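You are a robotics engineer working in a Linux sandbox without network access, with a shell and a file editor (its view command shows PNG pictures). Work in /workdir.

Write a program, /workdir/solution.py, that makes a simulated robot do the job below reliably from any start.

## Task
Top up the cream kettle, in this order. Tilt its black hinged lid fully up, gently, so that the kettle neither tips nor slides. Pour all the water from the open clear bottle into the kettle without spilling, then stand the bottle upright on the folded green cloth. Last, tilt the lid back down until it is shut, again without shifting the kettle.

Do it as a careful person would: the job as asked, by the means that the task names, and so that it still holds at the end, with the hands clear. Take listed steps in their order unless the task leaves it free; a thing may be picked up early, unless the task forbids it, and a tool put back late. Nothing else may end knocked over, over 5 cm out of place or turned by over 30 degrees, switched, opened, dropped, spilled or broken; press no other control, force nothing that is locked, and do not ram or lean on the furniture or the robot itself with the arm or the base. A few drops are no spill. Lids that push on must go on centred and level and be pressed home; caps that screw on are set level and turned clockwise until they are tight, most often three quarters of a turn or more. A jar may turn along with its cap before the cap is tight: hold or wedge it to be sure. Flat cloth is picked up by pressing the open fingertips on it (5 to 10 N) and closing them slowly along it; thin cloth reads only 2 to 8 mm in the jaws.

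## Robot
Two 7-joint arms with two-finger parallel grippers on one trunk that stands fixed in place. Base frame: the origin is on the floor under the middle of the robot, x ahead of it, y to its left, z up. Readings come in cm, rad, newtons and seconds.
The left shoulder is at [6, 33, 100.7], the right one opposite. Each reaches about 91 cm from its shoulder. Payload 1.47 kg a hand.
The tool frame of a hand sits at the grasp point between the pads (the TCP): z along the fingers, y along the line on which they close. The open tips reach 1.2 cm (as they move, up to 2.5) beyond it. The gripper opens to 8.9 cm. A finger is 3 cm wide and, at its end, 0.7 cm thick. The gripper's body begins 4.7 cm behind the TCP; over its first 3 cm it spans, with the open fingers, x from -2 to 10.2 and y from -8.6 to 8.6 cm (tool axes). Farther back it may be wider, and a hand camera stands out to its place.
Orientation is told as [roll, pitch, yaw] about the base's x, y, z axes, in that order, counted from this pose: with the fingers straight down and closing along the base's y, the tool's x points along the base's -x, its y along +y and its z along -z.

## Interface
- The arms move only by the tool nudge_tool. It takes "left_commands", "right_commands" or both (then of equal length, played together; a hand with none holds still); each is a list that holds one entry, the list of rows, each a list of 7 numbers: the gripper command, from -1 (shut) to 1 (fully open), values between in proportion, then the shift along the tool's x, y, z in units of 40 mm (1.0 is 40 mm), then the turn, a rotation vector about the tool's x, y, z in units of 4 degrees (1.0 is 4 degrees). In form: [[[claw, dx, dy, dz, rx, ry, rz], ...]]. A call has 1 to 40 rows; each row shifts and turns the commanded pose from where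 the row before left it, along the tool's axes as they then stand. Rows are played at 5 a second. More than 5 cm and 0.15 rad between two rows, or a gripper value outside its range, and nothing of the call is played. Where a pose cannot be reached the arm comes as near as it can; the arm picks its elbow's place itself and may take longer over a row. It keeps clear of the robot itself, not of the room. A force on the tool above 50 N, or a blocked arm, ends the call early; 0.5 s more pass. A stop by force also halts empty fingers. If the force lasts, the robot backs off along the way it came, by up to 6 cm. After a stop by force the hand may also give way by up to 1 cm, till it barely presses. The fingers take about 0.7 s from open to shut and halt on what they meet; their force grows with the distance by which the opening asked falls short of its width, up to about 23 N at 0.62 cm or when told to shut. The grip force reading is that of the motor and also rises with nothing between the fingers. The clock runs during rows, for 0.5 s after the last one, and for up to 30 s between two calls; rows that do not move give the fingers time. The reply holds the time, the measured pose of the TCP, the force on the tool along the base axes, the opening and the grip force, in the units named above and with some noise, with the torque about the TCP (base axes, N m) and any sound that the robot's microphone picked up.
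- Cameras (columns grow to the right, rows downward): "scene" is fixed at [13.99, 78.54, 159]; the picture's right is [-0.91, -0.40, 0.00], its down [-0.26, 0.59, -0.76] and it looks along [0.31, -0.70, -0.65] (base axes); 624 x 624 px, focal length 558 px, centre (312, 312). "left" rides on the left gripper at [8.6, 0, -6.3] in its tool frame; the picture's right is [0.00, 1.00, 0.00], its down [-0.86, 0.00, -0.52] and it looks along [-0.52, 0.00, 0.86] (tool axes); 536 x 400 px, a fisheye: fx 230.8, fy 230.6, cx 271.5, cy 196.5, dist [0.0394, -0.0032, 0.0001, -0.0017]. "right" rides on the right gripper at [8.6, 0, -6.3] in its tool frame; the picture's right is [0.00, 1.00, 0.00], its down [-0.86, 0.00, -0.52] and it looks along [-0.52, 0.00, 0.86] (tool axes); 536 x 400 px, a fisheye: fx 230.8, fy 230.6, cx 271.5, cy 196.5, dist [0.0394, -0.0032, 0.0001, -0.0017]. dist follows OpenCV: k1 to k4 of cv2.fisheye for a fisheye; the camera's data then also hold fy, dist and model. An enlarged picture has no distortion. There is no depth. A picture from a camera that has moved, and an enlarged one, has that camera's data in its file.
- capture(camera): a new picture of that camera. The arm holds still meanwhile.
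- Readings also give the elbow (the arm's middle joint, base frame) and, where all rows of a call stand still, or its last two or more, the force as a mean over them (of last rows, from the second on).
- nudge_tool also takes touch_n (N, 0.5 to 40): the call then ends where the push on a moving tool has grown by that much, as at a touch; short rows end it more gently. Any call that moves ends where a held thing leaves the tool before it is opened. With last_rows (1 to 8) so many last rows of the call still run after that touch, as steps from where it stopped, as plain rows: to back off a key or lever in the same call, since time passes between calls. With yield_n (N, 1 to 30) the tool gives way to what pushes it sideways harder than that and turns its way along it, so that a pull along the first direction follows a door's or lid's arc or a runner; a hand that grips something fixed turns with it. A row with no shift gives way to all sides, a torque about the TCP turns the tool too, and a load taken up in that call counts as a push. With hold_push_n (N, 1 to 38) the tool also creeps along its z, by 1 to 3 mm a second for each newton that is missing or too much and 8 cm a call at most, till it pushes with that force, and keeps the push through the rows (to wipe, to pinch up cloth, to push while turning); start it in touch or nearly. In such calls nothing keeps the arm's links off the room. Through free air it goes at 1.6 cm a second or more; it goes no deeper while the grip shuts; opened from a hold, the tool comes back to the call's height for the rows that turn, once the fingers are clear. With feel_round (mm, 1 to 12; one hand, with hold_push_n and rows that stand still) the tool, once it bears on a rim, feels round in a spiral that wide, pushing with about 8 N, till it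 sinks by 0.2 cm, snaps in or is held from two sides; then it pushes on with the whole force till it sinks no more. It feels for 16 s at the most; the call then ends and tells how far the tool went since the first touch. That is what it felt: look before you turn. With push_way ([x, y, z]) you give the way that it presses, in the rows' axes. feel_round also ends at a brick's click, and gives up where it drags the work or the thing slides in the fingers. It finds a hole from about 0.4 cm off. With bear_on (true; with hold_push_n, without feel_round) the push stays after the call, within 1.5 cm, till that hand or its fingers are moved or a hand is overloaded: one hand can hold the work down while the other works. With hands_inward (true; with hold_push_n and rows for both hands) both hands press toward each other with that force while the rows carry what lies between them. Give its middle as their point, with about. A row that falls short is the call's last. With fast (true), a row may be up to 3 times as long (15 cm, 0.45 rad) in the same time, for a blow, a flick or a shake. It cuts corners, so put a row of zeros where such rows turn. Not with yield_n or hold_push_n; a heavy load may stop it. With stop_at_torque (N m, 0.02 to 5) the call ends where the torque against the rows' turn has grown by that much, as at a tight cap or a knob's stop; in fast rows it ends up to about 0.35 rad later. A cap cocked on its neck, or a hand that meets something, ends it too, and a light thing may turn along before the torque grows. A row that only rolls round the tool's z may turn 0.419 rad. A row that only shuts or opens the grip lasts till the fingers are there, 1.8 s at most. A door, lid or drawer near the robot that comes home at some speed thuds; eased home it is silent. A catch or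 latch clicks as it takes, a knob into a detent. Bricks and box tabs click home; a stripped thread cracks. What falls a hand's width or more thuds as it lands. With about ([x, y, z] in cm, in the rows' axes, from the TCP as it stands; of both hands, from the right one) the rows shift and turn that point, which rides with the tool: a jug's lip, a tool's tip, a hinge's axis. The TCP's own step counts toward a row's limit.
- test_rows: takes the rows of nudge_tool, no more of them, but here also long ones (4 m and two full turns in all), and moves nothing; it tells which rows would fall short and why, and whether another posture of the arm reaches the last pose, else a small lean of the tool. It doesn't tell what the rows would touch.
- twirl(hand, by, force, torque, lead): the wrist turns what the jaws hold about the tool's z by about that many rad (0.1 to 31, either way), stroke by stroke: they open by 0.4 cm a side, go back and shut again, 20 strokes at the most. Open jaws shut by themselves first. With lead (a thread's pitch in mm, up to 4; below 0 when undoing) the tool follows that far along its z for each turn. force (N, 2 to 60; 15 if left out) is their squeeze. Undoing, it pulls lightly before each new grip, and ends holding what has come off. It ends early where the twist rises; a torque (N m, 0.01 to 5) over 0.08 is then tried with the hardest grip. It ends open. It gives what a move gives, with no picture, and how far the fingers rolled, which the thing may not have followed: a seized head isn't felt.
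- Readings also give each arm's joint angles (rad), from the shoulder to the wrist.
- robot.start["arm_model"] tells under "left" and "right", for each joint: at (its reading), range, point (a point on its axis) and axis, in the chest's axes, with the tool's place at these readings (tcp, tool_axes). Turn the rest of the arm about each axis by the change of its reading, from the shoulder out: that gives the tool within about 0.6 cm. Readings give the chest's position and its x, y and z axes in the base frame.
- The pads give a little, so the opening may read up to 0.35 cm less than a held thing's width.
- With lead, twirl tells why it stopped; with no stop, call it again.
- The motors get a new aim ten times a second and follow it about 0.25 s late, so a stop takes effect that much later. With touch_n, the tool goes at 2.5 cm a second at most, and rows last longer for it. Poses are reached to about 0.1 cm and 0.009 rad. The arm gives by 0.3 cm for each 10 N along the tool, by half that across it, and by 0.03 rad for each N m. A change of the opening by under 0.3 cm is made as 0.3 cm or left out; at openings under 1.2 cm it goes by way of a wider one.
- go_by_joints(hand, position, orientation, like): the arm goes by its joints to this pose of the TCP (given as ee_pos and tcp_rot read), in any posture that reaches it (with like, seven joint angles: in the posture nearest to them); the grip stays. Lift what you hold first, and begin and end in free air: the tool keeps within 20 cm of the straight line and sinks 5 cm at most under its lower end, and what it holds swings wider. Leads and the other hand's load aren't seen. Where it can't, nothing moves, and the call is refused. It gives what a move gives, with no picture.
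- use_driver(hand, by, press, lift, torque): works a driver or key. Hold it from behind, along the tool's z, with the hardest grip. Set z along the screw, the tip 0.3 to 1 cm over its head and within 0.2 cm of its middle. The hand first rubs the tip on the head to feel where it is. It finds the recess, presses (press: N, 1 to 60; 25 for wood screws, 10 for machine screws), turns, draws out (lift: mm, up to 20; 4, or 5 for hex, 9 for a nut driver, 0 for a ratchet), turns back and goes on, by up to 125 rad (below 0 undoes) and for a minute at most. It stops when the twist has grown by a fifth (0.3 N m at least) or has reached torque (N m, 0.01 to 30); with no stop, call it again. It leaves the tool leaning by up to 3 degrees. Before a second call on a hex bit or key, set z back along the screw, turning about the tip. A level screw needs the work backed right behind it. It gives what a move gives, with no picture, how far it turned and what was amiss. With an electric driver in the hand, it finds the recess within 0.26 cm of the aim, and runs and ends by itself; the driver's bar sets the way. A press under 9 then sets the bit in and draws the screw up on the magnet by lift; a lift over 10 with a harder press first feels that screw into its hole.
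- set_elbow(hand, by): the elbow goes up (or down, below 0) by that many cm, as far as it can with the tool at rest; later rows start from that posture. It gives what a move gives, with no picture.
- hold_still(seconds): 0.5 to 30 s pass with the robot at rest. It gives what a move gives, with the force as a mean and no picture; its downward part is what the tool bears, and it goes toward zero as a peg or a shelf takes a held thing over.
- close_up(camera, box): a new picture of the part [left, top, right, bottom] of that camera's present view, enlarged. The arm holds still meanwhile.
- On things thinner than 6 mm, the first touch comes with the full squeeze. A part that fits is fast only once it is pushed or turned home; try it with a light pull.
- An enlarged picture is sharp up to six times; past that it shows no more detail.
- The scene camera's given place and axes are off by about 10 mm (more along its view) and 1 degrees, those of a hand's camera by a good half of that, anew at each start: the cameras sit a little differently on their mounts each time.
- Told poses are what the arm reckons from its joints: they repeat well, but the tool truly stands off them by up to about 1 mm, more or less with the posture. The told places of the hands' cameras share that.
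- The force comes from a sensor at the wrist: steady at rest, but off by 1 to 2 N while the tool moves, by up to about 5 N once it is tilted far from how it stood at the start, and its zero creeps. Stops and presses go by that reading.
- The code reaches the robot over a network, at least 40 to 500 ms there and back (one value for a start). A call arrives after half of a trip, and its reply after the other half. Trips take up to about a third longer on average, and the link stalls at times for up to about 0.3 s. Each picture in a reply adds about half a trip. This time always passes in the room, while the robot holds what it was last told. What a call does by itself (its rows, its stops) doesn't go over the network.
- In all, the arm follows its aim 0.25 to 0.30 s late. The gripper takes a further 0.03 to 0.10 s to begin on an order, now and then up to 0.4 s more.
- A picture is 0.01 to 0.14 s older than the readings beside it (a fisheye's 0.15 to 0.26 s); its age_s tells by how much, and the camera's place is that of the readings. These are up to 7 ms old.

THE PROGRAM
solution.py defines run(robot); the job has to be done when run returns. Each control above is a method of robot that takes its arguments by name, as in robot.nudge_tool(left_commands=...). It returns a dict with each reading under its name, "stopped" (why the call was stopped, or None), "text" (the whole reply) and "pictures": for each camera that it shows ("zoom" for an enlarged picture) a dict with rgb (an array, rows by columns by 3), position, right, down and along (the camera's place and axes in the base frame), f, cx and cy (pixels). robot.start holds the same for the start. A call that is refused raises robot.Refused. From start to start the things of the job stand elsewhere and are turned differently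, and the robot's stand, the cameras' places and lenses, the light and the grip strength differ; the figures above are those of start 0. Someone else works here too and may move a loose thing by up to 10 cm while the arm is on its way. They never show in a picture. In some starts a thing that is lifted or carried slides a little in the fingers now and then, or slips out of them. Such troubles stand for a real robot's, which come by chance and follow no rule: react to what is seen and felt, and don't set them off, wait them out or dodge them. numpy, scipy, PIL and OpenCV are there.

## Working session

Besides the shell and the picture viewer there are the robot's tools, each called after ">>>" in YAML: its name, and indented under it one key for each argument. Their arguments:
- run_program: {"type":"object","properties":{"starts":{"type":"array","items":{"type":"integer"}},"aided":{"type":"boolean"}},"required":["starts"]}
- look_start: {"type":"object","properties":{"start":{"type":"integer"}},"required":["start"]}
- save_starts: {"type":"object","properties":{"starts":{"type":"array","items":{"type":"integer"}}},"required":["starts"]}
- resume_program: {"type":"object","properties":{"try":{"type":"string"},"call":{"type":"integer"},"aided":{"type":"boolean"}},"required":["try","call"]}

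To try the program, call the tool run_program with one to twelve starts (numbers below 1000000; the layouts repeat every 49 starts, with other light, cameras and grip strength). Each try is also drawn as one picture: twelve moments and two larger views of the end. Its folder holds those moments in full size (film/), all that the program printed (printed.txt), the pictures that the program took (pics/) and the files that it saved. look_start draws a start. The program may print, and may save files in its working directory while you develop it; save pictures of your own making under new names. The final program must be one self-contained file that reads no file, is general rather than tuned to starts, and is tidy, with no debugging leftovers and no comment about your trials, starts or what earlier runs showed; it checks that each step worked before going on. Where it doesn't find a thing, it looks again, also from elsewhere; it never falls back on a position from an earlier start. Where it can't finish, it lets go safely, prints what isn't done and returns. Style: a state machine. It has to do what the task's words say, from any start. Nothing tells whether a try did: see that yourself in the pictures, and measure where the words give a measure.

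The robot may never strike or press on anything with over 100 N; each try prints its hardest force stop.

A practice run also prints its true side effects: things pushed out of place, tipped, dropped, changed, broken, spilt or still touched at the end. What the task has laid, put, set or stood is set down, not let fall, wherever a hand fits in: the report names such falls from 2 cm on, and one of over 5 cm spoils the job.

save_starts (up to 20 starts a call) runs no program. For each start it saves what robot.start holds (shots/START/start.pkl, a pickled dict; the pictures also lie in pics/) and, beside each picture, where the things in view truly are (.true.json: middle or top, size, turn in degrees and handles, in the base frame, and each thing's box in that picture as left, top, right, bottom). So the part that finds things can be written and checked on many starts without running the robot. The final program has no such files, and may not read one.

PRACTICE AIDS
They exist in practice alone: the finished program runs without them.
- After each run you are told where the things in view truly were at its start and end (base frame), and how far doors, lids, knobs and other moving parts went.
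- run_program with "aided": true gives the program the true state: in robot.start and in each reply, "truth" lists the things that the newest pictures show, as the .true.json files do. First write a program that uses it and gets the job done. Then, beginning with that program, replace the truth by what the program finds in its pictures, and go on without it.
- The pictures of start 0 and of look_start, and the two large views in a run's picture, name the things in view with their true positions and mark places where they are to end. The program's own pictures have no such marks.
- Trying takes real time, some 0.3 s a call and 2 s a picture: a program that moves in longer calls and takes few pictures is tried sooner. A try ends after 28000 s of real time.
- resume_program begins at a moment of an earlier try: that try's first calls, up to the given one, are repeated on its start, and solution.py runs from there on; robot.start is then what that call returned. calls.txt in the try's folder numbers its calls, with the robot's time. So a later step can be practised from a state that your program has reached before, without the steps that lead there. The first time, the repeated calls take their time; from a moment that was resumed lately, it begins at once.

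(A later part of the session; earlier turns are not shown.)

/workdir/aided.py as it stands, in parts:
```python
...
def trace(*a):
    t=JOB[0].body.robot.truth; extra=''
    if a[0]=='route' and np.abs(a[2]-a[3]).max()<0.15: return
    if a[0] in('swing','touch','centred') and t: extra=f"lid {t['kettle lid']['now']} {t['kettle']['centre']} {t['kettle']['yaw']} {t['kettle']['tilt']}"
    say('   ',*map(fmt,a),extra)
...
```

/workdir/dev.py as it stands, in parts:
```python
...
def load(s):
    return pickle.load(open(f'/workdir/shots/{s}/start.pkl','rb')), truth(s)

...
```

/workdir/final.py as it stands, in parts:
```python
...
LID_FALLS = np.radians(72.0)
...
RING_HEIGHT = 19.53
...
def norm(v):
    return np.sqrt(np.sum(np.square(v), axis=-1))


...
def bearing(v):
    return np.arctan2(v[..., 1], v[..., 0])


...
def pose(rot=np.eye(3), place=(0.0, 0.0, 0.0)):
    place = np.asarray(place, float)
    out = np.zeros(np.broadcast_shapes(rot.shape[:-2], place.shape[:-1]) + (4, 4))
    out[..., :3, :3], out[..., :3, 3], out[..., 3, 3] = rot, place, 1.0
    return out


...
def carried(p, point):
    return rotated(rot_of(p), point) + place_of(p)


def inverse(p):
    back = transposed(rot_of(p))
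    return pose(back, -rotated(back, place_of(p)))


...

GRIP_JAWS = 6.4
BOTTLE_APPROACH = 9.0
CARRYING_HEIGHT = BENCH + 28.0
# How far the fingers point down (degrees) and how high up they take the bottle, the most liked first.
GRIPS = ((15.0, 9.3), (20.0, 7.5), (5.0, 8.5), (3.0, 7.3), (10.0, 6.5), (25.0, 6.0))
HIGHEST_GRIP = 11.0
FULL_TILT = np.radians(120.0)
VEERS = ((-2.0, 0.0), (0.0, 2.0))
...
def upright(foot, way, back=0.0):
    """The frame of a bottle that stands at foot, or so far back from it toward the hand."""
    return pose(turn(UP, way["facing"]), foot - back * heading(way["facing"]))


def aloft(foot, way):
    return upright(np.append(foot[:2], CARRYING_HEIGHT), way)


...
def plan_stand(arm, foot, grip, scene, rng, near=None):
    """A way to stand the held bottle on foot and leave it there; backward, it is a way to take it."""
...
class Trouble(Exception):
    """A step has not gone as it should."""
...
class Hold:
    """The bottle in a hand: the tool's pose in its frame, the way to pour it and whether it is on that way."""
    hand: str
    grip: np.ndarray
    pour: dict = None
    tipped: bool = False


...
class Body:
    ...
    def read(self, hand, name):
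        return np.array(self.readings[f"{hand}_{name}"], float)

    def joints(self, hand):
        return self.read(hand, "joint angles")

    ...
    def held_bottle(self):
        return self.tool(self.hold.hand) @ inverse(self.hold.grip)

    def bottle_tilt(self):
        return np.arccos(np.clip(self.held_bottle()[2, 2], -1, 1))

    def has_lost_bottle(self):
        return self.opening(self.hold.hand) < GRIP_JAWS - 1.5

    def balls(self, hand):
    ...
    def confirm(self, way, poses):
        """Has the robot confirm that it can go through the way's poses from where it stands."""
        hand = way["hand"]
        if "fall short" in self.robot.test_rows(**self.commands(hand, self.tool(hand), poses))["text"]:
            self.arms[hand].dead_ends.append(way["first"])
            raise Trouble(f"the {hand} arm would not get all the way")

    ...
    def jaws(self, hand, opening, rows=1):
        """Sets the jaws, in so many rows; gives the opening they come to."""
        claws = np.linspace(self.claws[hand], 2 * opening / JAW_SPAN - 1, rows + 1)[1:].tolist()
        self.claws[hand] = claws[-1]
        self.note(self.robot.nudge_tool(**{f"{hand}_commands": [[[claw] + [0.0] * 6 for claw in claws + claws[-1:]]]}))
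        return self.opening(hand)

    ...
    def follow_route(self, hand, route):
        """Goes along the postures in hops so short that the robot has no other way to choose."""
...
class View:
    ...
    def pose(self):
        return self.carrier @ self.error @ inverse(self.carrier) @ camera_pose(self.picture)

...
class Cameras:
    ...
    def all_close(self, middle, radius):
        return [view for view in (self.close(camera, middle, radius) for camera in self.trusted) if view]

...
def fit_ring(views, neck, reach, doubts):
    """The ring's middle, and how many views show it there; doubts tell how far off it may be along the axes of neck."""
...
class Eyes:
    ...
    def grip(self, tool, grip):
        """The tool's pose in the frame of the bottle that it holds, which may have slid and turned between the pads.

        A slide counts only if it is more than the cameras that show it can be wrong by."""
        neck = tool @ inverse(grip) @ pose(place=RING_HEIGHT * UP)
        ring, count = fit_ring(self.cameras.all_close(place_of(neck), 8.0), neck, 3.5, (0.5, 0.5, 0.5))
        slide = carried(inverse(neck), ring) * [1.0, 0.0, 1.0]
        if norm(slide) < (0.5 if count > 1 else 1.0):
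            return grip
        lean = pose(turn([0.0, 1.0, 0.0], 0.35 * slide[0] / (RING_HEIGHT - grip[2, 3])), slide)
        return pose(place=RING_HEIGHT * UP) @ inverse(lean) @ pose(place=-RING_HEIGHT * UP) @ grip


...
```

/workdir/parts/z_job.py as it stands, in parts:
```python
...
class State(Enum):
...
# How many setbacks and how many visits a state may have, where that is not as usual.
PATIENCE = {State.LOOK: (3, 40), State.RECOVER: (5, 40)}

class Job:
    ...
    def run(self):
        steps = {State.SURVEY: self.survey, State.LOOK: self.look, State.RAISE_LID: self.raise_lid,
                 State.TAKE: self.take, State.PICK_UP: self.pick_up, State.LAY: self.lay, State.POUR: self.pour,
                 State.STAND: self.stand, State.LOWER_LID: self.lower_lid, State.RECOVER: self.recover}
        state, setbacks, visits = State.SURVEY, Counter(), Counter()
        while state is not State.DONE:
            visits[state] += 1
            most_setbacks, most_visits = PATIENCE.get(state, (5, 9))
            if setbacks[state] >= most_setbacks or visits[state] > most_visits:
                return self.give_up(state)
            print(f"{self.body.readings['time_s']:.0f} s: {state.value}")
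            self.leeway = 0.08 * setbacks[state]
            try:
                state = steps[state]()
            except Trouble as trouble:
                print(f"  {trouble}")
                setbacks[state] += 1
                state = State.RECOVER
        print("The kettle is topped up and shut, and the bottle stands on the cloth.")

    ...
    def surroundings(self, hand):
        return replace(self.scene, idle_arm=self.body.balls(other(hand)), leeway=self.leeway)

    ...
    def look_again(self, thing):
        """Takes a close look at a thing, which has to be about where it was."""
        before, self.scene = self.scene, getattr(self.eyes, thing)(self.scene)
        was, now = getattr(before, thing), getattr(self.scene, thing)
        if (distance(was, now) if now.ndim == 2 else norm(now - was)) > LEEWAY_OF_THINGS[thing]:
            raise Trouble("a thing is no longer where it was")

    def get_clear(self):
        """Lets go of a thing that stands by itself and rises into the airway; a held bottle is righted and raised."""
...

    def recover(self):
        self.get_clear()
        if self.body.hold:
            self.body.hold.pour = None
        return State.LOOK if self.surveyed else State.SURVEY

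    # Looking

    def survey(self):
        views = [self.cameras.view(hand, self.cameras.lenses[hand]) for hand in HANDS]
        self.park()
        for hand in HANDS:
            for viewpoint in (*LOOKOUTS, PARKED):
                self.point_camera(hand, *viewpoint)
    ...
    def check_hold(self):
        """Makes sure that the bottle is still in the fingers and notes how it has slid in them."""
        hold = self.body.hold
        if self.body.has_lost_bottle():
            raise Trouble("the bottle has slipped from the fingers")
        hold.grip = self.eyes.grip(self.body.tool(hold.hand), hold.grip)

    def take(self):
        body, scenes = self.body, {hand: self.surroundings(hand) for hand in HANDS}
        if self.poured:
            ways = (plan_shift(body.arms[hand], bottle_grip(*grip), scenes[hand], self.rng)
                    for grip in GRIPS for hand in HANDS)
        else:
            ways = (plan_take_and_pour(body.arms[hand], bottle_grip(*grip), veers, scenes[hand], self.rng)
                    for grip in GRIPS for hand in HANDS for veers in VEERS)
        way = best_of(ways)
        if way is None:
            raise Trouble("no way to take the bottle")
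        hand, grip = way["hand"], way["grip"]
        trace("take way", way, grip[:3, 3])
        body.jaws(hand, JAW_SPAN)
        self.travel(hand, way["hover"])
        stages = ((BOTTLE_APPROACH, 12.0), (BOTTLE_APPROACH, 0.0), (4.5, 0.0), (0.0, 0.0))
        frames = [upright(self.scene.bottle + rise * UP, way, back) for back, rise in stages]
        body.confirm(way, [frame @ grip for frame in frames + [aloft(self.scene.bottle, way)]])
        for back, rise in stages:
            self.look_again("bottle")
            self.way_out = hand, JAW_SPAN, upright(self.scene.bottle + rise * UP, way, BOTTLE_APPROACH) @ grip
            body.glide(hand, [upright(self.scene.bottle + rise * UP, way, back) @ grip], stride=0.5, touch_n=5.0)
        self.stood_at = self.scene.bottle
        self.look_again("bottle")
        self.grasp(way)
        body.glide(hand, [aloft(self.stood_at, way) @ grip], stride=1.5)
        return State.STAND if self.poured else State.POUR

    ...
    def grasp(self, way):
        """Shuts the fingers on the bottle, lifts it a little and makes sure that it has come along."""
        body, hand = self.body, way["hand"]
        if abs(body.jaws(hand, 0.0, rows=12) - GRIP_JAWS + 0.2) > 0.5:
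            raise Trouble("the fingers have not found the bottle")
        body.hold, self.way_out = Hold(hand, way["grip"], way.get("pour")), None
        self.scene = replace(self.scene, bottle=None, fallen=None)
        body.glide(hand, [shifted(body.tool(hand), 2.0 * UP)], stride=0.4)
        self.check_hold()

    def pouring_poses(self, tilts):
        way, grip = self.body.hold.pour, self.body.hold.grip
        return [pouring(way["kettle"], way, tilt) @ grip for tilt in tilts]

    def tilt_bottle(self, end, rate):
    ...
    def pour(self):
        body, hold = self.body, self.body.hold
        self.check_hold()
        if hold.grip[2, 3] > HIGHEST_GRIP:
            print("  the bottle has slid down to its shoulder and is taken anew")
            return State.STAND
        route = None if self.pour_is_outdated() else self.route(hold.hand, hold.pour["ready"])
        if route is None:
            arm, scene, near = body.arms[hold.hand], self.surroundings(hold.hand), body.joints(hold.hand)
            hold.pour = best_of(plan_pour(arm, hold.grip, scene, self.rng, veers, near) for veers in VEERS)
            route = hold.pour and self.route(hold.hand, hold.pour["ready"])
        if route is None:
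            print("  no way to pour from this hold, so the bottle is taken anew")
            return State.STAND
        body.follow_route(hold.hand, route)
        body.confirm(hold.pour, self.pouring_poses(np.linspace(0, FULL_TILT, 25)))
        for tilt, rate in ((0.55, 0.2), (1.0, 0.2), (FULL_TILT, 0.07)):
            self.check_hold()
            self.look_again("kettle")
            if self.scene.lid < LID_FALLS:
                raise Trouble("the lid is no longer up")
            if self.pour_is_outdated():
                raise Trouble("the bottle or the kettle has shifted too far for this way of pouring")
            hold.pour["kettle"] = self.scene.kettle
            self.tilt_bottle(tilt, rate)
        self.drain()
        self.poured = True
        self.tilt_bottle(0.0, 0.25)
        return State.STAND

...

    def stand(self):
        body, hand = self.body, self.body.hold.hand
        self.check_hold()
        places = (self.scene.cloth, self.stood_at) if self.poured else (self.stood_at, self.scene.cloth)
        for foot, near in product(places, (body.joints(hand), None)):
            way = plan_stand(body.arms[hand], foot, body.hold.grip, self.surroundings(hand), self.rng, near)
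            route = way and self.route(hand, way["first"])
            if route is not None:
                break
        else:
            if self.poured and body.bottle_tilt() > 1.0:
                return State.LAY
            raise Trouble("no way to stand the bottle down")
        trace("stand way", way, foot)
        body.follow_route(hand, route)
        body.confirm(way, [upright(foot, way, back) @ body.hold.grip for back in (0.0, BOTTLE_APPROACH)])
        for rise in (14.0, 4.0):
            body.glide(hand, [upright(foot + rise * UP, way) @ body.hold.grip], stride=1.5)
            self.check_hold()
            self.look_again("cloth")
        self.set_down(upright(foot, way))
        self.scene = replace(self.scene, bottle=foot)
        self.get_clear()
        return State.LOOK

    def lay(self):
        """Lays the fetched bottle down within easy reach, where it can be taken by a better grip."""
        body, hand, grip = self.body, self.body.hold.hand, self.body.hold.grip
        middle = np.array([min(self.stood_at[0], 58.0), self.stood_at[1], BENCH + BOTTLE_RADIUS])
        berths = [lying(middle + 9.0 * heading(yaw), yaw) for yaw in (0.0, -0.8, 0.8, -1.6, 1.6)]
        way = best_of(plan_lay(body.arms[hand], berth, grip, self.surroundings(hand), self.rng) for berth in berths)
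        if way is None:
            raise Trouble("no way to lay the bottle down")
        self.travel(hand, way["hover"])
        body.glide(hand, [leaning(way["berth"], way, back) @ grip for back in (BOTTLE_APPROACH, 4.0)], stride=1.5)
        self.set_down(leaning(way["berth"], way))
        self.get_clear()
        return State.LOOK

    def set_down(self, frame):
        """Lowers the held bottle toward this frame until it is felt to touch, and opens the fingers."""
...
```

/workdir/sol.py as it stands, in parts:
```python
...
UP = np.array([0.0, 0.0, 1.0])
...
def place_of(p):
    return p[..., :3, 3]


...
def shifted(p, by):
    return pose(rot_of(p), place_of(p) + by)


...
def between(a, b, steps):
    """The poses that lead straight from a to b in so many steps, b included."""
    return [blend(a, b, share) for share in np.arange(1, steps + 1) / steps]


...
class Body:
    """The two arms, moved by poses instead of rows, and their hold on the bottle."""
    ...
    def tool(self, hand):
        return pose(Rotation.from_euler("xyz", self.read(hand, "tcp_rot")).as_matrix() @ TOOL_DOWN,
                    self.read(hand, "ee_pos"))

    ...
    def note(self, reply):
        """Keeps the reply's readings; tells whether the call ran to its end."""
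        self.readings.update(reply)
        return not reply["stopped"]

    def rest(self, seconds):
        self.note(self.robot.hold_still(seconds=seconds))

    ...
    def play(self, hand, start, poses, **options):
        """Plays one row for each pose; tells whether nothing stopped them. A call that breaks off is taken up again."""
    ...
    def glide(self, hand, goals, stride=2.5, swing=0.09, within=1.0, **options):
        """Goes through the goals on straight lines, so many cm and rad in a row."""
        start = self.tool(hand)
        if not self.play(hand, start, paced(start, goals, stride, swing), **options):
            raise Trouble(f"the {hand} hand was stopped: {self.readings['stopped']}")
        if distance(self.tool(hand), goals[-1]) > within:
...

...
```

View /workdir/view/slip.png

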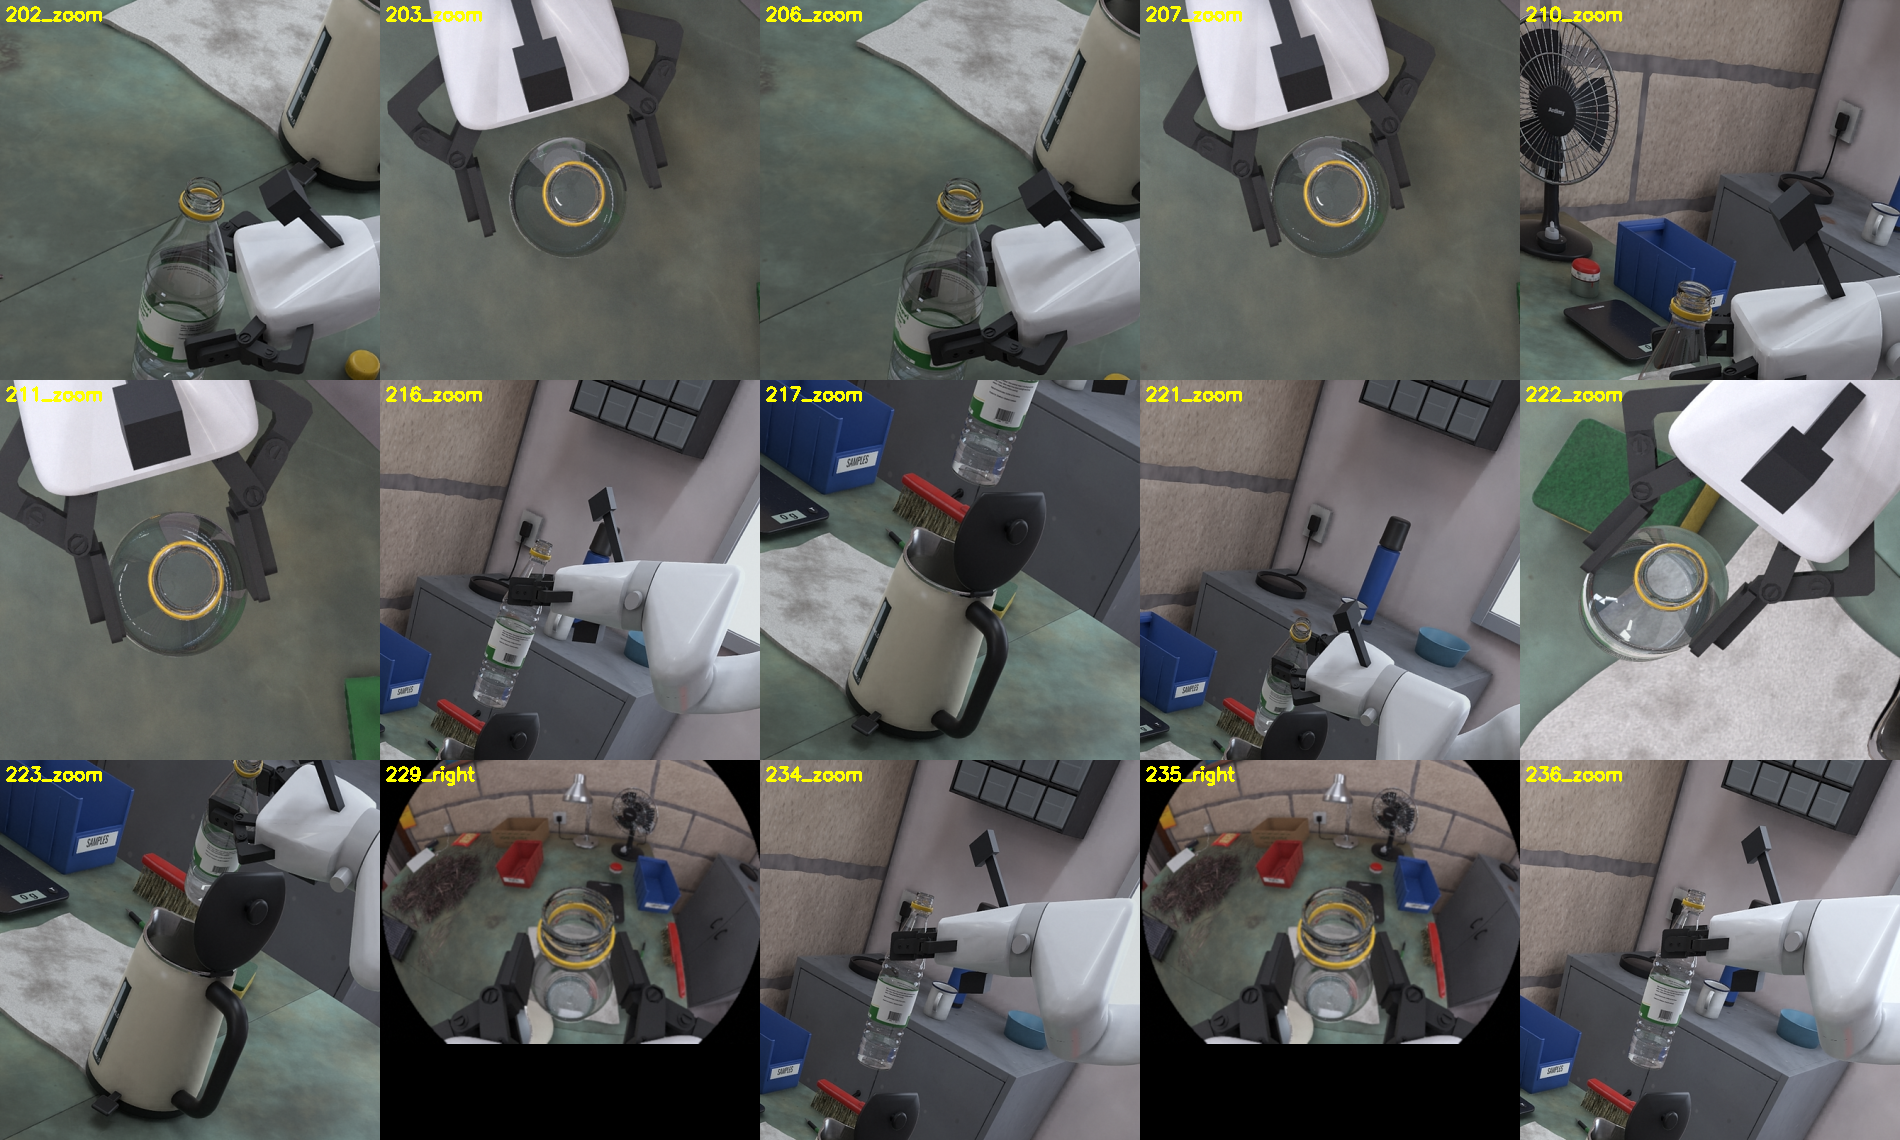

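```bash
cd /workdir; grep -n "^def \|^class \|    def " final.py | sed -n '/class View/,/class State/p'; sed -n '/^def fit_ring/,/^def [a-z_]*(.*/p' final.py | head -80; sed -n '/^class Cameras/,/^# ----/p' final.py
```

```text
881:class View:
890:    def pose(self):
894:    def eye(self):
898:    def smooth(self):
901:    def project(self, points):
912:    def sample(self, image, points):
922:    def hidden(self, points):
930:class Cameras:
933:    def __init__(self, body):
940:    def carrier(self, camera):
943:    def view(self, camera, picture):
946:    def wide(self, camera):
949:    def close(self, camera, middle, radius):
963:    def all_wide(self):
966:    def all_close(self, middle, radius):
969:    def aimed(self, hand, eye, target, roll=0.0):
988:def bench_grain(view):
999:def peak(values):
1004:def matches(grain_a, grain_b, reach):
1025:def mount_errors(views):
1027:    def errors_of(x):
1031:    def placed(x):
1035:    def misfits(x):
1072:def threaded(line, step):
1081:def rim_of(corners, eye):
1091:def kettle_outline(eye, lid):
1121:class Edges:
1124:    def __init__(self, view, kettle, lid, reach):
1149:def fit_kettle(views, kettle, lid, reach, shut=False, unseen=0.0):
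1177:def kettle_places(views):
1184:        def shades(angles, shape):
1201:def darkness(views, kettle, lid, part):
1214:def search_kettle(views, place):
1231:def yellowness(view):
1236:def greenness(view):
1241:def ring_places(views, heights, count):
1253:def sight_ring(view, neck, reach):
1275:def fit_ring(views, neck, reach, doubts):
1292:def label_likeness(view, bottles):
1296:    def shades(image, angles, radius, heights):
1311:def fit_fallen(views, ring):
1313:    def likeliest():
1326:def find_cloth(views, expected=None):
1345:class Eyes:
1348:    def __init__(self, cameras):
1351:    def calibrate(self, views):
1358:    def everything(self, before):
1363:    def kettle_views(self, place):
1366:    def seek_kettle(self, views):
1374:    def seek_bottle(self, views, scene):
1385:    def seek_cloth(self, views, expected):
1391:    def kettle(self, scene):
1399:    def bottle(self, scene):
1407:    def fallen(self, scene):
1413:    def cloth(self, scene):
1418:    def grip(self, tool, grip):
1445:class State(Enum):
def fit_ring(views, neck, reach, doubts):
    """The ring's middle, and how many views show it there; doubts tell how far off it may be along the axes of neck."""
    sightings = [(view.eye, sight_ring(view, neck, reach)) for view in views]
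    sightings = [(eye, np.eye(3) - np.outer(sight, sight)) for eye, sight in sightings if sight is not None]
    belief = rot_of(neck) @ np.diag(np.power(doubts, -2.0)) @ rot_of(neck).T
    for count in range(len(sightings), 0, -1):
        fits = []
        for group in combinations(sightings, count):
            middle = np.linalg.solve(belief + sum(aside / 0.15 ** 2 for _, aside in group),
                                     belief @ place_of(neck) + sum(aside @ eye / 0.15 ** 2 for eye, aside in group))
            if max(norm(aside @ (middle - eye)) for eye, aside in group) < 0.55:
                fits.append(middle)
        if fits:
            return min(fits, key=lambda middle: norm(middle - place_of(neck))), count
    return place_of(neck), 0


def label_likeness(view, bottles):
class Cameras:
    """Takes pictures and knows how each camera truly sits on its mount."""

    def __init__(self, body):
        self.body = body
        self.lenses = body.robot.start["pictures"]
        self.trusted = CAMERAS
        self.errors = dict.fromkeys(CAMERAS, pose())
        self.mounts = {camera: inverse(self.carrier(camera)) @ camera_pose(self.lenses[camera]) for camera in CAMERAS}

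    def carrier(self, camera):
        return self.body.tool(camera) if camera in HANDS else camera_pose(self.lenses[camera])

    def view(self, camera, picture):
        return View(camera, picture, self.carrier(camera), joined(map(self.body.balls, HANDS)), self.errors[camera])

    def wide(self, camera):
        return self.view(camera, self.body.robot.capture(camera=camera)["pictures"][camera])

    def close(self, camera, middle, radius):
        """A picture that a ball of this radius fills, or None where the camera doesn't face it."""
        placed, lens = self.carrier(camera) @ self.mounts[camera], self.lenses[camera]
        now = dict(lens, position=place_of(placed), right=placed[:3, 0], down=placed[:3, 1], along=placed[:3, 2])
        spot, size = self.view(camera, now).project(middle), np.array(lens["rgb"].shape[1::-1])
        if np.any(spot < 0) or np.any(spot > size):
            return None
        half = max(lens["f"] * np.arctan2(radius, norm(middle - place_of(placed))), size[0] / 12)
        if half > 150:
            return self.wide(camera)
        spot = np.clip(spot, half, size - half)
        box = [int(edge) for edge in (*(spot - half), *(spot + half))]
        return self.view(camera, self.body.robot.close_up(camera=camera, box=box)["pictures"]["zoom"])

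    def all_wide(self):
        return [self.wide(camera) for camera in self.trusted]

    def all_close(self, middle, radius):
        return [view for view in (self.close(camera, middle, radius) for camera in self.trusted) if view]

    def aimed(self, hand, eye, target, roll=0.0):
        """The tool's pose at which its camera looks from eye at target."""
        along = unit(target - eye)
        right = unit(np.cross(along, UP + [0.3, 0.0, 0.0]))
        axes = np.column_stack([right, np.cross(along, right), along])
        return pose(axes @ turn(UP, roll), eye) @ inverse(self.mounts[hand])


# ------------------------------------------------------------------------------------------------
```

```bash
cd /workdir; cat > probe.py <<'E'
def run(robot):
    def show(r):
        t={x['name']:x for x in r.get('truth',[])}.get('water bottle',{})
        print(r['time_s'],r['right_ee_pos'],r['right_tcp_rot'],'open',r['right_opening'],'grip',r['right_finger_force'],'F',r['right_contact_force'],t.get('centre'),t.get('tilt'))
    show(robot.start)
    for _ in range(3):
        show(robot.capture(camera='scene')); show(robot.hold_still(seconds=2.0))
E
cp probe.py solution.py
```

```text
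(no output)
```

>>> resume_program:
  try: "048_start882047"
  call: 176
  aided: true

```text
start 882047: the program crashed; ended at 280 s after 1 calls; force stops 0; side effects: water bottle is still touched; picture: runs/049_start882047/film.png
truly, at the start (base frame, cm): kettle lid middle [76.1, -24.5, 96.1], turned to -0.0 degrees (shut 0.0, open 82.0); water bottle middle [62.9, 16.0, 86.6], turned 151.0 degrees; kettle middle [73.8, -23.6, 85.9], turned 163.0 degrees; folded cleaning cloth middle [57.9, 38.9, 77.0], turned 140.0 degrees
truly, at the end (base frame, cm): kettle lid middle [71.1, -23.0, 101.7], turned to 81.9 degrees (shut 0.0, open 82.0); water bottle middle [62.8, 16.0, 108.3], turned 159.0 degrees; kettle middle [73.8, -23.6, 85.9], turned 163.0 degrees; folded cleaning cloth middle [57.9, 38.9, 77.0], turned 140.0 degrees; lid middle [53.0, 0.0, 76.6], turned -90.0 degrees; steel strip middle [83.6, 24.6, 76.1], turned 57.0 degrees; steel strip middle [85.9, 24.9, 76.1], turned 64.0 degrees
truly, parts that move: kettle lid turns from 0 (shut) to 82 (open) degrees: -0 at the start, -0 to 82 on the way, 81.9 at the end; kettle switch turns from 0 (shut) to 14 (open) degrees: 0 at the start, 0 to 0 on the way, 0 at the end
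279.3 [62.45, 15.47, 113.28] [0.009, 1.309, -2.103] open 5.88 grip 26.9 F [1.9, 0.2, 1.4] [62.8, 16.0, 108.3] 0
Traceback (most recent call last):
  File "solution.py", line 7, in run
    show(robot.capture(camera='scene')); show(robot.hold_still(seconds=2.0))
    ~~~~^^^^^^^^^^^^^^^^^^^^^^^^^^^^^^^
  File "solution.py", line 4, in show
    print(r['time_s'],r['right_ee_pos'],r['right_tcp_rot'],'open',r['right_opening'],'grip',r['right_finger_force'],'F',r['right_contact_force'],t.get('centre'),t.get('tilt'))
          ~^^^^^^^^^^
KeyError: 'time_s'
```

```bash
cd /workdir; cp final_v5.py solution.py
```

```text
(no output)
```

```bash
cd /workdir; cat > probe.py <<'E'
import numpy as np
from sol import *
def run(robot):
    b=Body.__new__(Body); b.robot=robot; b.readings=dict(robot.start); b.claws={'left':1.0,'right':-1.0}
    def show(n):
        r=robot.capture(camera='left'); t={x['name']:x for x in r.get('truth',[])}.get('water bottle',{}); R=b.readings
        print(n,R['time_s'],R['right_ee_pos'],'open',R['right_opening'],'grip',R['right_finger_force'],t.get('centre'),t.get('tilt'),'height',round(R['right_ee_pos'][2]-t.get('centre',[0,0,0])[2]+10.65,2))
    print('arm_model' in robot.start, list(robot.start.get('pictures',{})))
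    show('start'); b.rest(8.0); show('rest')
    T=b.tool('right')
    b.glide('right',[shifted(T,[0,-15.,0])],stride=1.5); show('glide')
    b.glide('right',[T],stride=2.5); show('glide back')
    for d in (-12.,0.):
        b.note(robot.go_by_joints(hand='right',position=(place_of(T)+[0,d,0]).tolist(),orientation=list(b.readings['right_tcp_rot']))); show('hop')
    s=b.tool('right'); print(b.play('right',s,between(s,shifted(T,-24*UP),100),touch_n=2.5)); show('down')
E
cp probe.py solution.py; sed -n '/^def sight_ring/,/^def fit_ring/p' final.py
```

```text
def sight_ring(view, neck, reach):
    """The direction in which the view shows the ring within reach of the pose neck; None if it shows none."""
    ahead = unit(place_of(neck) - view.eye)
    across = unit(np.cross(ahead, [0.3, 0.5, 0.8]))
    axes, step = np.array([across, np.cross(ahead, across)]), 0.07
    offsets = np.arange(-reach - 3, reach + 3, step)
    plane = place_of(neck) + np.stack(np.meshgrid(offsets, offsets), -1) @ axes
    yellow, covered = view.sample(yellowness(view), plane)
    template = np.zeros((71, 71), np.float32)
    for point in rotated(rot_of(neck), CIRCLE * RING_RADIUS):
        column, row = np.round(axes @ point / step).astype(int) + 35
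        template[row, column] += 1.0 if point @ ahead < 0.3 else 0.5
    template = cv2.GaussianBlur(template, (0, 0), 0.17 / step)
    yellow = (np.maximum(yellow - np.median(yellow), 0) * covered).astype(np.float32)
    likeness = cv2.matchTemplate(yellow, template, cv2.TM_CCOEFF_NORMED)
    strength = cv2.matchTemplate(yellow, template / template.sum(), cv2.TM_CCORR)
    row, column = np.unravel_index(np.argmax(likeness * np.minimum(strength, 0.1)), likeness.shape)
    if likeness[row, column] < 0.68 or strength[row, column] < 0.07:
        return None
    return unit(plane[row + 35, column + 35] - view.eye)


def fit_ring(views, neck, reach, doubts):
```

>>> resume_program:
  try: "048_start882047"
  call: 176
  aided: true

```text
start 882047: the program crashed; ended at 279 s after 0 calls; force stops 0; side effects: water bottle is still touched; picture: runs/050_start882047/film.png
truly, at the start (base frame, cm): kettle lid middle [76.1, -24.5, 96.1], turned to -0.0 degrees (shut 0.0, open 82.0); water bottle middle [62.9, 16.0, 86.6], turned 151.0 degrees; kettle middle [73.8, -23.6, 85.9], turned 163.0 degrees; folded cleaning cloth middle [57.9, 38.9, 77.0], turned 140.0 degrees
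truly, at the end (base frame, cm): kettle lid middle [71.1, -23.0, 101.7], turned to 81.9 degrees (shut 0.0, open 82.0); water bottle middle [62.8, 16.0, 108.3], turned 159.0 degrees; kettle middle [73.8, -23.6, 85.9], turned 163.0 degrees; folded cleaning cloth middle [57.9, 38.9, 77.0], turned 140.0 degrees; lid middle [53.0, 0.0, 76.6], turned -90.0 degrees; steel strip middle [83.6, 24.6, 76.1], turned 57.0 degrees; steel strip middle [85.9, 24.9, 76.1], turned 64.0 degrees
truly, parts that move: kettle lid turns from 0 (shut) to 82 (open) degrees: -0 at the start, -0 to 81.9 on the way, 81.9 at the end
Traceback (most recent call last):
  File "solution.py", line 2, in <module>
    from sol import *
ModuleNotFoundError: No module named 'sol'
```

```bash
cd /workdir; cp final_v5.py solution.py
```

```text
(no output)
```

```bash
cd /workdir; sed -i '1i import sys; sys.path.insert(0,"/workdir")' probe.py; cp probe.py solution.py
```

```text
(no output)
```

>>> resume_program:
  try: "048_start882047"
  call: 176
  aided: true

```text
start 882047: the program ran to its end; ended at 300 s after 13 calls; force stops 0; side effects: water bottle is still touched; picture: runs/051_start882047/film.png
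truly, at the start (base frame, cm): kettle lid middle [76.1, -24.5, 96.1], turned to -0.0 degrees (shut 0.0, open 82.0); water bottle middle [62.9, 16.0, 86.6], turned 151.0 degrees; kettle middle [73.8, -23.6, 85.9], turned 163.0 degrees; folded cleaning cloth middle [57.9, 38.9, 77.0], turned 140.0 degrees
truly, at the end (base frame, cm): kettle lid middle [71.1, -23.0, 101.7], turned to 81.9 degrees (shut 0.0, open 82.0); water bottle middle [62.2, 14.6, 86.9], turned 163.0 degrees; kettle middle [73.8, -23.6, 85.9], turned 163.0 degrees; folded cleaning cloth middle [57.9, 38.9, 77.0], turned 140.0 degrees; lid middle [53.0, 0.0, 76.6], turned -90.0 degrees; steel strip middle [83.6, 24.6, 76.1], turned 57.0 degrees; steel strip middle [85.9, 24.9, 76.1], turned 64.0 degrees; steel strip middle [84.5, 28.4, 76.1], turned 49.0 degrees; steel strip middle [85.0, 31.2, 76.1], turned 36.0 degrees; steel strip middle [89.2, 25.4, 76.1], turned 70.0 degrees; kettle switch middle [74.5, -13.6, 78.4], turned to 0.0 degrees (shut 0.0, open 14.0); steel strip middle [94.6, 20.6, 76.1], turned -8.0 degrees; steel strip middle [94.0, 32.6, 76.1], turned 11.0 degrees; steel strip middle [98.2, 22.5, 76.1], turned -22.0 degrees; steel strip middle [97.5, 26.4, 76.1], turned -6.0 degrees; steel strip middle [97.8, 29.1, 76.1], turned -5.0 degrees
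truly, parts that move: kettle lid turns from 0 (shut) to 82 (open) degrees: -0 at the start, -0 to 81.9 on the way, 81.9 at the end; kettle switch turns from 0 (shut) to 14 (open) degrees: 0 at the start, 0 to 0 on the way, 0 at the end
True []
start 276.6 [62.49, 15.52, 96.6] open 2.71 grip 27.9 [62.8, 16.0, 87.2] 0 height 20.05
rest 285.8 [62.5, 15.54, 96.57] open 2.71 grip 28.0 [62.8, 16.0, 87.0] 0 height 20.22
glide 289.6 [62.44, 0.51, 96.66] open 2.71 grip 27.8 [62.7, 1.0, 87.1] 0 height 20.21
glide back 292.8 [62.58, 15.55, 96.46] open 2.71 grip 27.6 [62.9, 16.0, 86.9] 0 height 20.21
hop 294.8 [62.5, 3.53, 96.51] open 2.71 grip 27.6 [62.8, 3.9, 87.0] 0 height 20.16
hop 297.4 [62.53, 15.46, 96.56] open 2.64 grip 28.1 [62.2, 14.6, 87.1] 10 height 20.11
False
down 299.4 [62.54, 15.48, 96.35] open 2.64 grip 27.7 [62.2, 14.6, 86.9] 10 height 20.1
```

```bash
cd /workdir; cp final_v5.py solution.py; grep -n "trace" parts/z_job.py parts/g_things.py | head -30
```

```text
parts/z_job.py:100:        trace("route", hand, goal, self.body.joints(hand))
parts/z_job.py:211:        trace("lid way", way)
parts/z_job.py:243:            trace("touch", (inverse(middle) @ body.tool(hand))[:3, 3], body.push(hand))
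parts/z_job.py:246:                trace("centred", norm(touches[0] - touches[1]), room)
parts/z_job.py:268:                trace("swing", np.degrees(angle), push, push @ forward, given)
parts/z_job.py:300:        trace("take way", way, grip[:3, 3])
parts/z_job.py:326:        trace("pick way", way, grip[:3, 3])
parts/z_job.py:422:        trace("stand way", way, foot)
parts/z_job.py:456:        trace("down", body.held_bottle()[:3, 3] - place_of(frame))
parts/g_things.py:98:    trace("fallen", ring, count, likeness)
```

```bash
cd /workdir; cp -r parts parts_v5; python - <<'E'
def sub(p,old,new):
    s=open(p).read(); assert s.count(old)==1,(p,old,s.count(old)); open(p,'w').write(s.replace(old,new))
sub('parts/c_body.py','''    """The bottle in a hand: the tool's pose in its frame, the way to pour it and whether it is on that way."""
    hand: str
    grip: np.ndarray
''','''    """The bottle in a hand: the tool's pose in its frame, the jaws' opening on its body, the way to pour it and
    whether it is on that way."""
    hand: str
    grip: np.ndarray
    width: float
''')
sub('parts/c_body.py','''        return self.opening(self.hold.hand) < GRIP_JAWS - 1.5
''','''        return self.opening(self.hold.hand) < NECK_JAWS - 0.9

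    def felt_grip(self):
        """The grip, moved up the bottle if the jaws have narrowed as they do on its shoulder and on its neck."""
        grip, opening = self.hold.grip, self.opening(self.hold.hand)
        rise = np.interp(opening, [NECK_JAWS, self.hold.width], [NECK_GRIP, SHOULDER_GRIP]) - grip[2, 3]
        return shifted(grip, rise * UP) if opening < self.hold.width - 0.25 and rise > 2.0 else grip
''')
sub('parts/b_plans.py','''GRIP_JAWS = 6.4
''','''GRIP_JAWS = 6.4
NECK_JAWS = 2.7
''')
sub('parts/b_plans.py','''HIGHEST_GRIP = 11.0
''','''# How high the fingers may be for pouring, where they begin to narrow on the shoulder and where the neck holds them.
HIGHEST_GRIP = 11.0
SHOULDER_GRIP = 15.0
NECK_GRIP = 20.0
''')
sub('parts/g_things.py','''        neck = tool @ inverse(grip) @ pose(place=RING_HEIGHT * UP)
        ring, count = fit_ring(self.cameras.all_close(place_of(neck), 8.0), neck, 3.5, (0.5, 0.5, 0.5))
''','''        def ring_near(expected):
            return fit_ring(self.cameras.all_close(place_of(expected), 8.0), expected, 3.5, (0.5, 0.5, 0.5))

        neck = tool @ inverse(grip) @ pose(place=RING_HEIGHT * UP)
        ring, count = ring_near(neck)
        if count < 2 and neck[2, 2] > 0.3 and grip[2, 3] < SHOULDER_GRIP:
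            lower = ring_near(neck @ pose(place=-5.5 * UP))
            ring, count = lower if lower[1] > 1 else (ring, count)
        trace("ring", count, carried(inverse(neck), ring))
''')
sub('parts/g_things.py','''0.35 * slide[0] / (RING_HEIGHT - grip[2, 3])), slide)''','''0.35 * slide[0] / max(RING_HEIGHT - grip[2, 3], 8.0)), slide)''')
p='parts/z_job.py'
sub(p,'''PATIENCE = {State.LOOK: (3, 40), State.RECOVER: (5, 40)}''','''PATIENCE = {State.LOOK: (3, 40), State.RECOVER: (5, 40), State.RAISE_LID: (8, 12), State.LOWER_LID: (8, 12)}''')
sub(p,'''self.leeway = 0.08 * setbacks[state]''','''self.leeway = 0.08 * min(setbacks[state], 4)''')
sub(p,'''    def recover(self):
        self.get_clear()
        if self.body.hold:
            self.body.hold.pour = None
        return State.LOOK if self.surveyed else State.SURVEY
''','''    def recover(self):
        body = self.body
        body.rest(0.7)
        if body.hold and not body.has_lost_bottle():
            self.check_hold()
        if not (self.is_losing_bottle() and self.is_over_its_place()):
            self.get_clear()
        if body.hold:
            body.hold.pour = None
        if self.is_losing_bottle():
            return State.STAND
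        return State.LOOK if self.surveyed else State.SURVEY
''')
sub(p,'''        hold.grip = self.eyes.grip(self.body.tool(hold.hand), hold.grip)
''','''        hold.grip = self.eyes.grip(self.body.tool(hold.hand), self.body.felt_grip())

    def is_losing_bottle(self):
        """Whether the full bottle, though still held, has slid too far down in the fingers to go on with it."""
        hold = self.body.hold
        return bool(hold) and not self.poured and not self.body.has_lost_bottle() and hold.grip[2, 3] > HIGHEST_GRIP

    def is_over_its_place(self):
        return norm(self.body.held_bottle()[:2, 3] - self.stood_at[:2]) < 3.0 and self.body.bottle_tilt() < 0.2
''')
sub(p,'''        if abs(body.jaws(hand, 0.0, rows=12) - GRIP_JAWS + 0.2) > 0.5:
            raise Trouble("the fingers have not found the bottle")
        body.hold, self.way_out = Hold(hand, way["grip"], way.get("pour")), None
''','''        width = body.jaws(hand, 0.0, rows=12)
        if abs(width - GRIP_JAWS + 0.2) > 0.5:
            raise Trouble("the fingers have not found the bottle")
        body.hold, self.way_out = Hold(hand, way["grip"], width, way.get("pour")), None
''')
sub(p,'''        body.glide(hand, [aloft(self.stood_at, way) @ grip], stride=1.5)
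''','''        if not self.is_losing_bottle():
            body.glide(hand, [aloft(self.stood_at, way) @ grip], stride=1.5)
''')
sub(p,'''        if hold.grip[2, 3] > HIGHEST_GRIP:
            print("  the bottle has slid down to its shoulder and is taken anew")
            return State.STAND
''','''        if self.is_losing_bottle():
            print("  the bottle has slid down in the fingers and is taken anew")
            return State.STAND
''')
sub(p,'''            self.check_hold()
            self.look_again("kettle")
            if self.scene.lid < LID_FALLS:
''','''            self.check_hold()
            if self.is_losing_bottle():
                raise Trouble("the bottle has slid down in the fingers")
            self.look_again("kettle")
            if self.scene.lid < LID_FALLS:
''')
s=open(p).read(); i=s.index('    def stand(self):'); j=s.index('    def lay(self):'); print(s[i:j])
s=s[:i]+'''    def bring_over_place(self):
        """Carries the bottle to where it can be stood down; gives its frame there, or None."""
        body, hand = self.body, self.body.hold.hand
        if not self.poured and self.is_over_its_place():
            return upright(self.stood_at, {"facing": bearing(body.held_bottle()[:3, 0])})
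        places = (self.scene.cloth, self.stood_at) if self.poured else (self.stood_at, self.scene.cloth)
        for foot, near in product(places, (body.joints(hand), None)):
            way = plan_stand(body.arms[hand], foot, body.hold.grip, self.surroundings(hand), self.rng, near)
            route = way and self.route(hand, way["first"])
            if route is not None:
                trace("stand way", way, foot)
                body.follow_route(hand, route)
                body.confirm(way, [upright(foot, way, back) @ body.hold.grip for back in (0.0, BOTTLE_APPROACH)])
                self.check_hold()
                return upright(foot, way)
        return None

    def stand(self):
        body, hand = self.body, self.body.hold.hand
        self.check_hold()
        frame = self.bring_over_place()
        if frame is None:
            if self.poured and body.bottle_tilt() > 1.0:
                return State.LAY
            raise Trouble("no way to stand the bottle down")
        for rise in (14.0, 4.0):
            if body.held_bottle()[2, 3] > frame[2, 3] + rise:
                body.glide(hand, [shifted(frame, rise * UP) @ body.hold.grip], stride=1.5)
                self.check_hold()
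                self.look_again("cloth")
        self.set_down(frame)
        self.scene = replace(self.scene, bottle=place_of(frame))
        self.get_clear()
        return State.LOOK

'''+s[j:]
open(p,'w').write(s)
E
./build.sh; python -m py_compile final.py; awk 'length>120' final.py; sed -n '/def everything/,/def kettle_views/p;/def seek_bottle/,/def seek_cloth/p;/def calibrate/,/def everything/p' final.py; grep -n "def shifted" -A3 final.py
python - <<'E'
import pickle,glob,numpy as np
for f in sorted(glob.glob('runs/0[23]*/log.pkl'))[-40:]:
    L=pickle.load(open(f,'rb')); o=[r[h+'_opening'] for n,k,r in L for h in('left','right') if h+'_opening' in r and 5.2<r[h+'_opening']<7 and r[h+'_finger_force']>10]
    if o: print(f[5:20],o[0],min(o),max(o),len(o))
E
```

```text
    def stand(self):
        body, hand = self.body, self.body.hold.hand
        self.check_hold()
        places = (self.scene.cloth, self.stood_at) if self.poured else (self.stood_at, self.scene.cloth)
        for foot, near in product(places, (body.joints(hand), None)):
            way = plan_stand(body.arms[hand], foot, body.hold.grip, self.surroundings(hand), self.rng, near)
            route = way and self.route(hand, way["first"])
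            if route is not None:
                break
        else:
            if self.poured and body.bottle_tilt() > 1.0:
                return State.LAY
            raise Trouble("no way to stand the bottle down")
        trace("stand way", way, foot)
        body.follow_route(hand, route)
        body.confirm(way, [upright(foot, way, back) @ body.hold.grip for back in (0.0, BOTTLE_APPROACH)])
        for rise in (14.0, 4.0):
            body.glide(hand, [upright(foot + rise * UP, way) @ body.hold.grip], stride=1.5)
            self.check_hold()
            self.look_again("cloth")
        self.set_down(upright(foot, way))
        self.scene = replace(self.scene, bottle=foot)
        self.get_clear()
        return State.LOOK


    def calibrate(self, views):
        """Works out the cameras' mounts; if the fixed camera does not agree with the others, it is done without."""
        errors, agreeing = mount_errors(views)
        if min(agreeing[hand] for hand in HANDS) < 60:
            raise Trouble("the cameras' pictures of the bench do not agree")
        self.cameras.errors, self.cameras.trusted = errors, CAMERAS if agreeing["scene"] >= 60 else HANDS

    def everything(self, before):
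    def everything(self, before):
        views = self.cameras.all_wide()
        scene = Scene(*self.seek_kettle(views), cloth=self.seek_cloth(views, before.cloth))
        return scene if self.cameras.body.hold else self.seek_bottle(views, scene)

    def kettle_views(self, place):
    def seek_bottle(self, views, scene):
        for place in ring_places(views, BENCH + RING_HEIGHT + np.array([0.0, CLOTH_THICKNESS]), 5):
            ring, count = fit_ring(self.cameras.all_close(place, 8.0), pose(place=place), 3.0, (5.0, 5.0, 5.0))
            if count >= 2 and -0.7 < ring[2] - RING_HEIGHT - BENCH < CLOTH_THICKNESS + 0.8:
                return replace(scene, bottle=ring - RING_HEIGHT * UP)
        for place in ring_places(views, [BENCH + BOTTLE_RADIUS], 8):
            fallen = fit_fallen(self.cameras.all_close(place, 17.0), place)
            if fallen is not None:
                return replace(scene, fallen=fallen)
        raise Trouble("the bottle is not to be seen")

    def seek_cloth(self, views, expected):
138:def shifted(p, by):
139-    return pose(rot_of(p), place_of(p) + by)
140-
141-
026_start5/log. 6.2 6.2 6.2 20
026_start7/log. 6.33 6.33 6.33 29
026_start8/log. 6.37 6.37 6.37 24
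028_start15/log 6.16 6.16 6.16 23
028_start16/log 6.31 6.12 6.31 32
028_start17/log 6.24 6.19 6.24 23
028_start18/log 6.32 6.12 6.32 17
028_start19/log 6.24 6.12 6.24 25
028_start20/log 6.24 6.16 6.24 24
028_start23/log 6.2 6.12 6.2 26
028_start24/log 6.23 6.16 6.23 36
028_start25/log 6.33 6.1 6.33 21
028_start26/log 6.36 6.36 6.36 21
028_start27/log 6.32 6.16 6.32 31
028_start29/log 6.32 6.24 6.32 37
030_start80/log 6.16 6.16 6.16 24
030_start84/log 6.16 6.16 6.16 29
032_start65/log 6.32 6.32 6.32 22
032_start87/log 6.19 6.17 6.19 21
032_start88/log 6.29 6.29 6.29 20
032_start89/log 6.25 6.1 6.25 23
032_start90/log 6.33 6.33 6.33 27
032_start91/log 6.23 6.23 6.23 23
032_start92/log 6.33 6.16 6.33 35
032_start93/log 6.28 6.28 6.28 20
032_start94/log 6.37 6.11 6.37 20
032_start95/log 6.28 6.28 6.28 20
032_start96/log 6.36 6.36 6.36 23
032_start97/log 6.29 6.15 6.29 20
034_start18/log 6.28 6.16 6.28 26
035_start100/lo 6.29 6.29 6.29 38
035_start101/lo 6.32 6.28 6.32 18
035_start102/lo 6.34 6.14 6.34 25
035_start103/lo 6.15 6.12 6.35 39
035_start104/lo 6.36 6.17 6.36 49
035_start141/lo 6.35 6.31 6.35 16
036_start101/lo 6.32 6.12 6.32 59
036_start102/lo 6.34 6.14 6.34 39
036_start141/lo 6.35 6.35 6.35 16
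```

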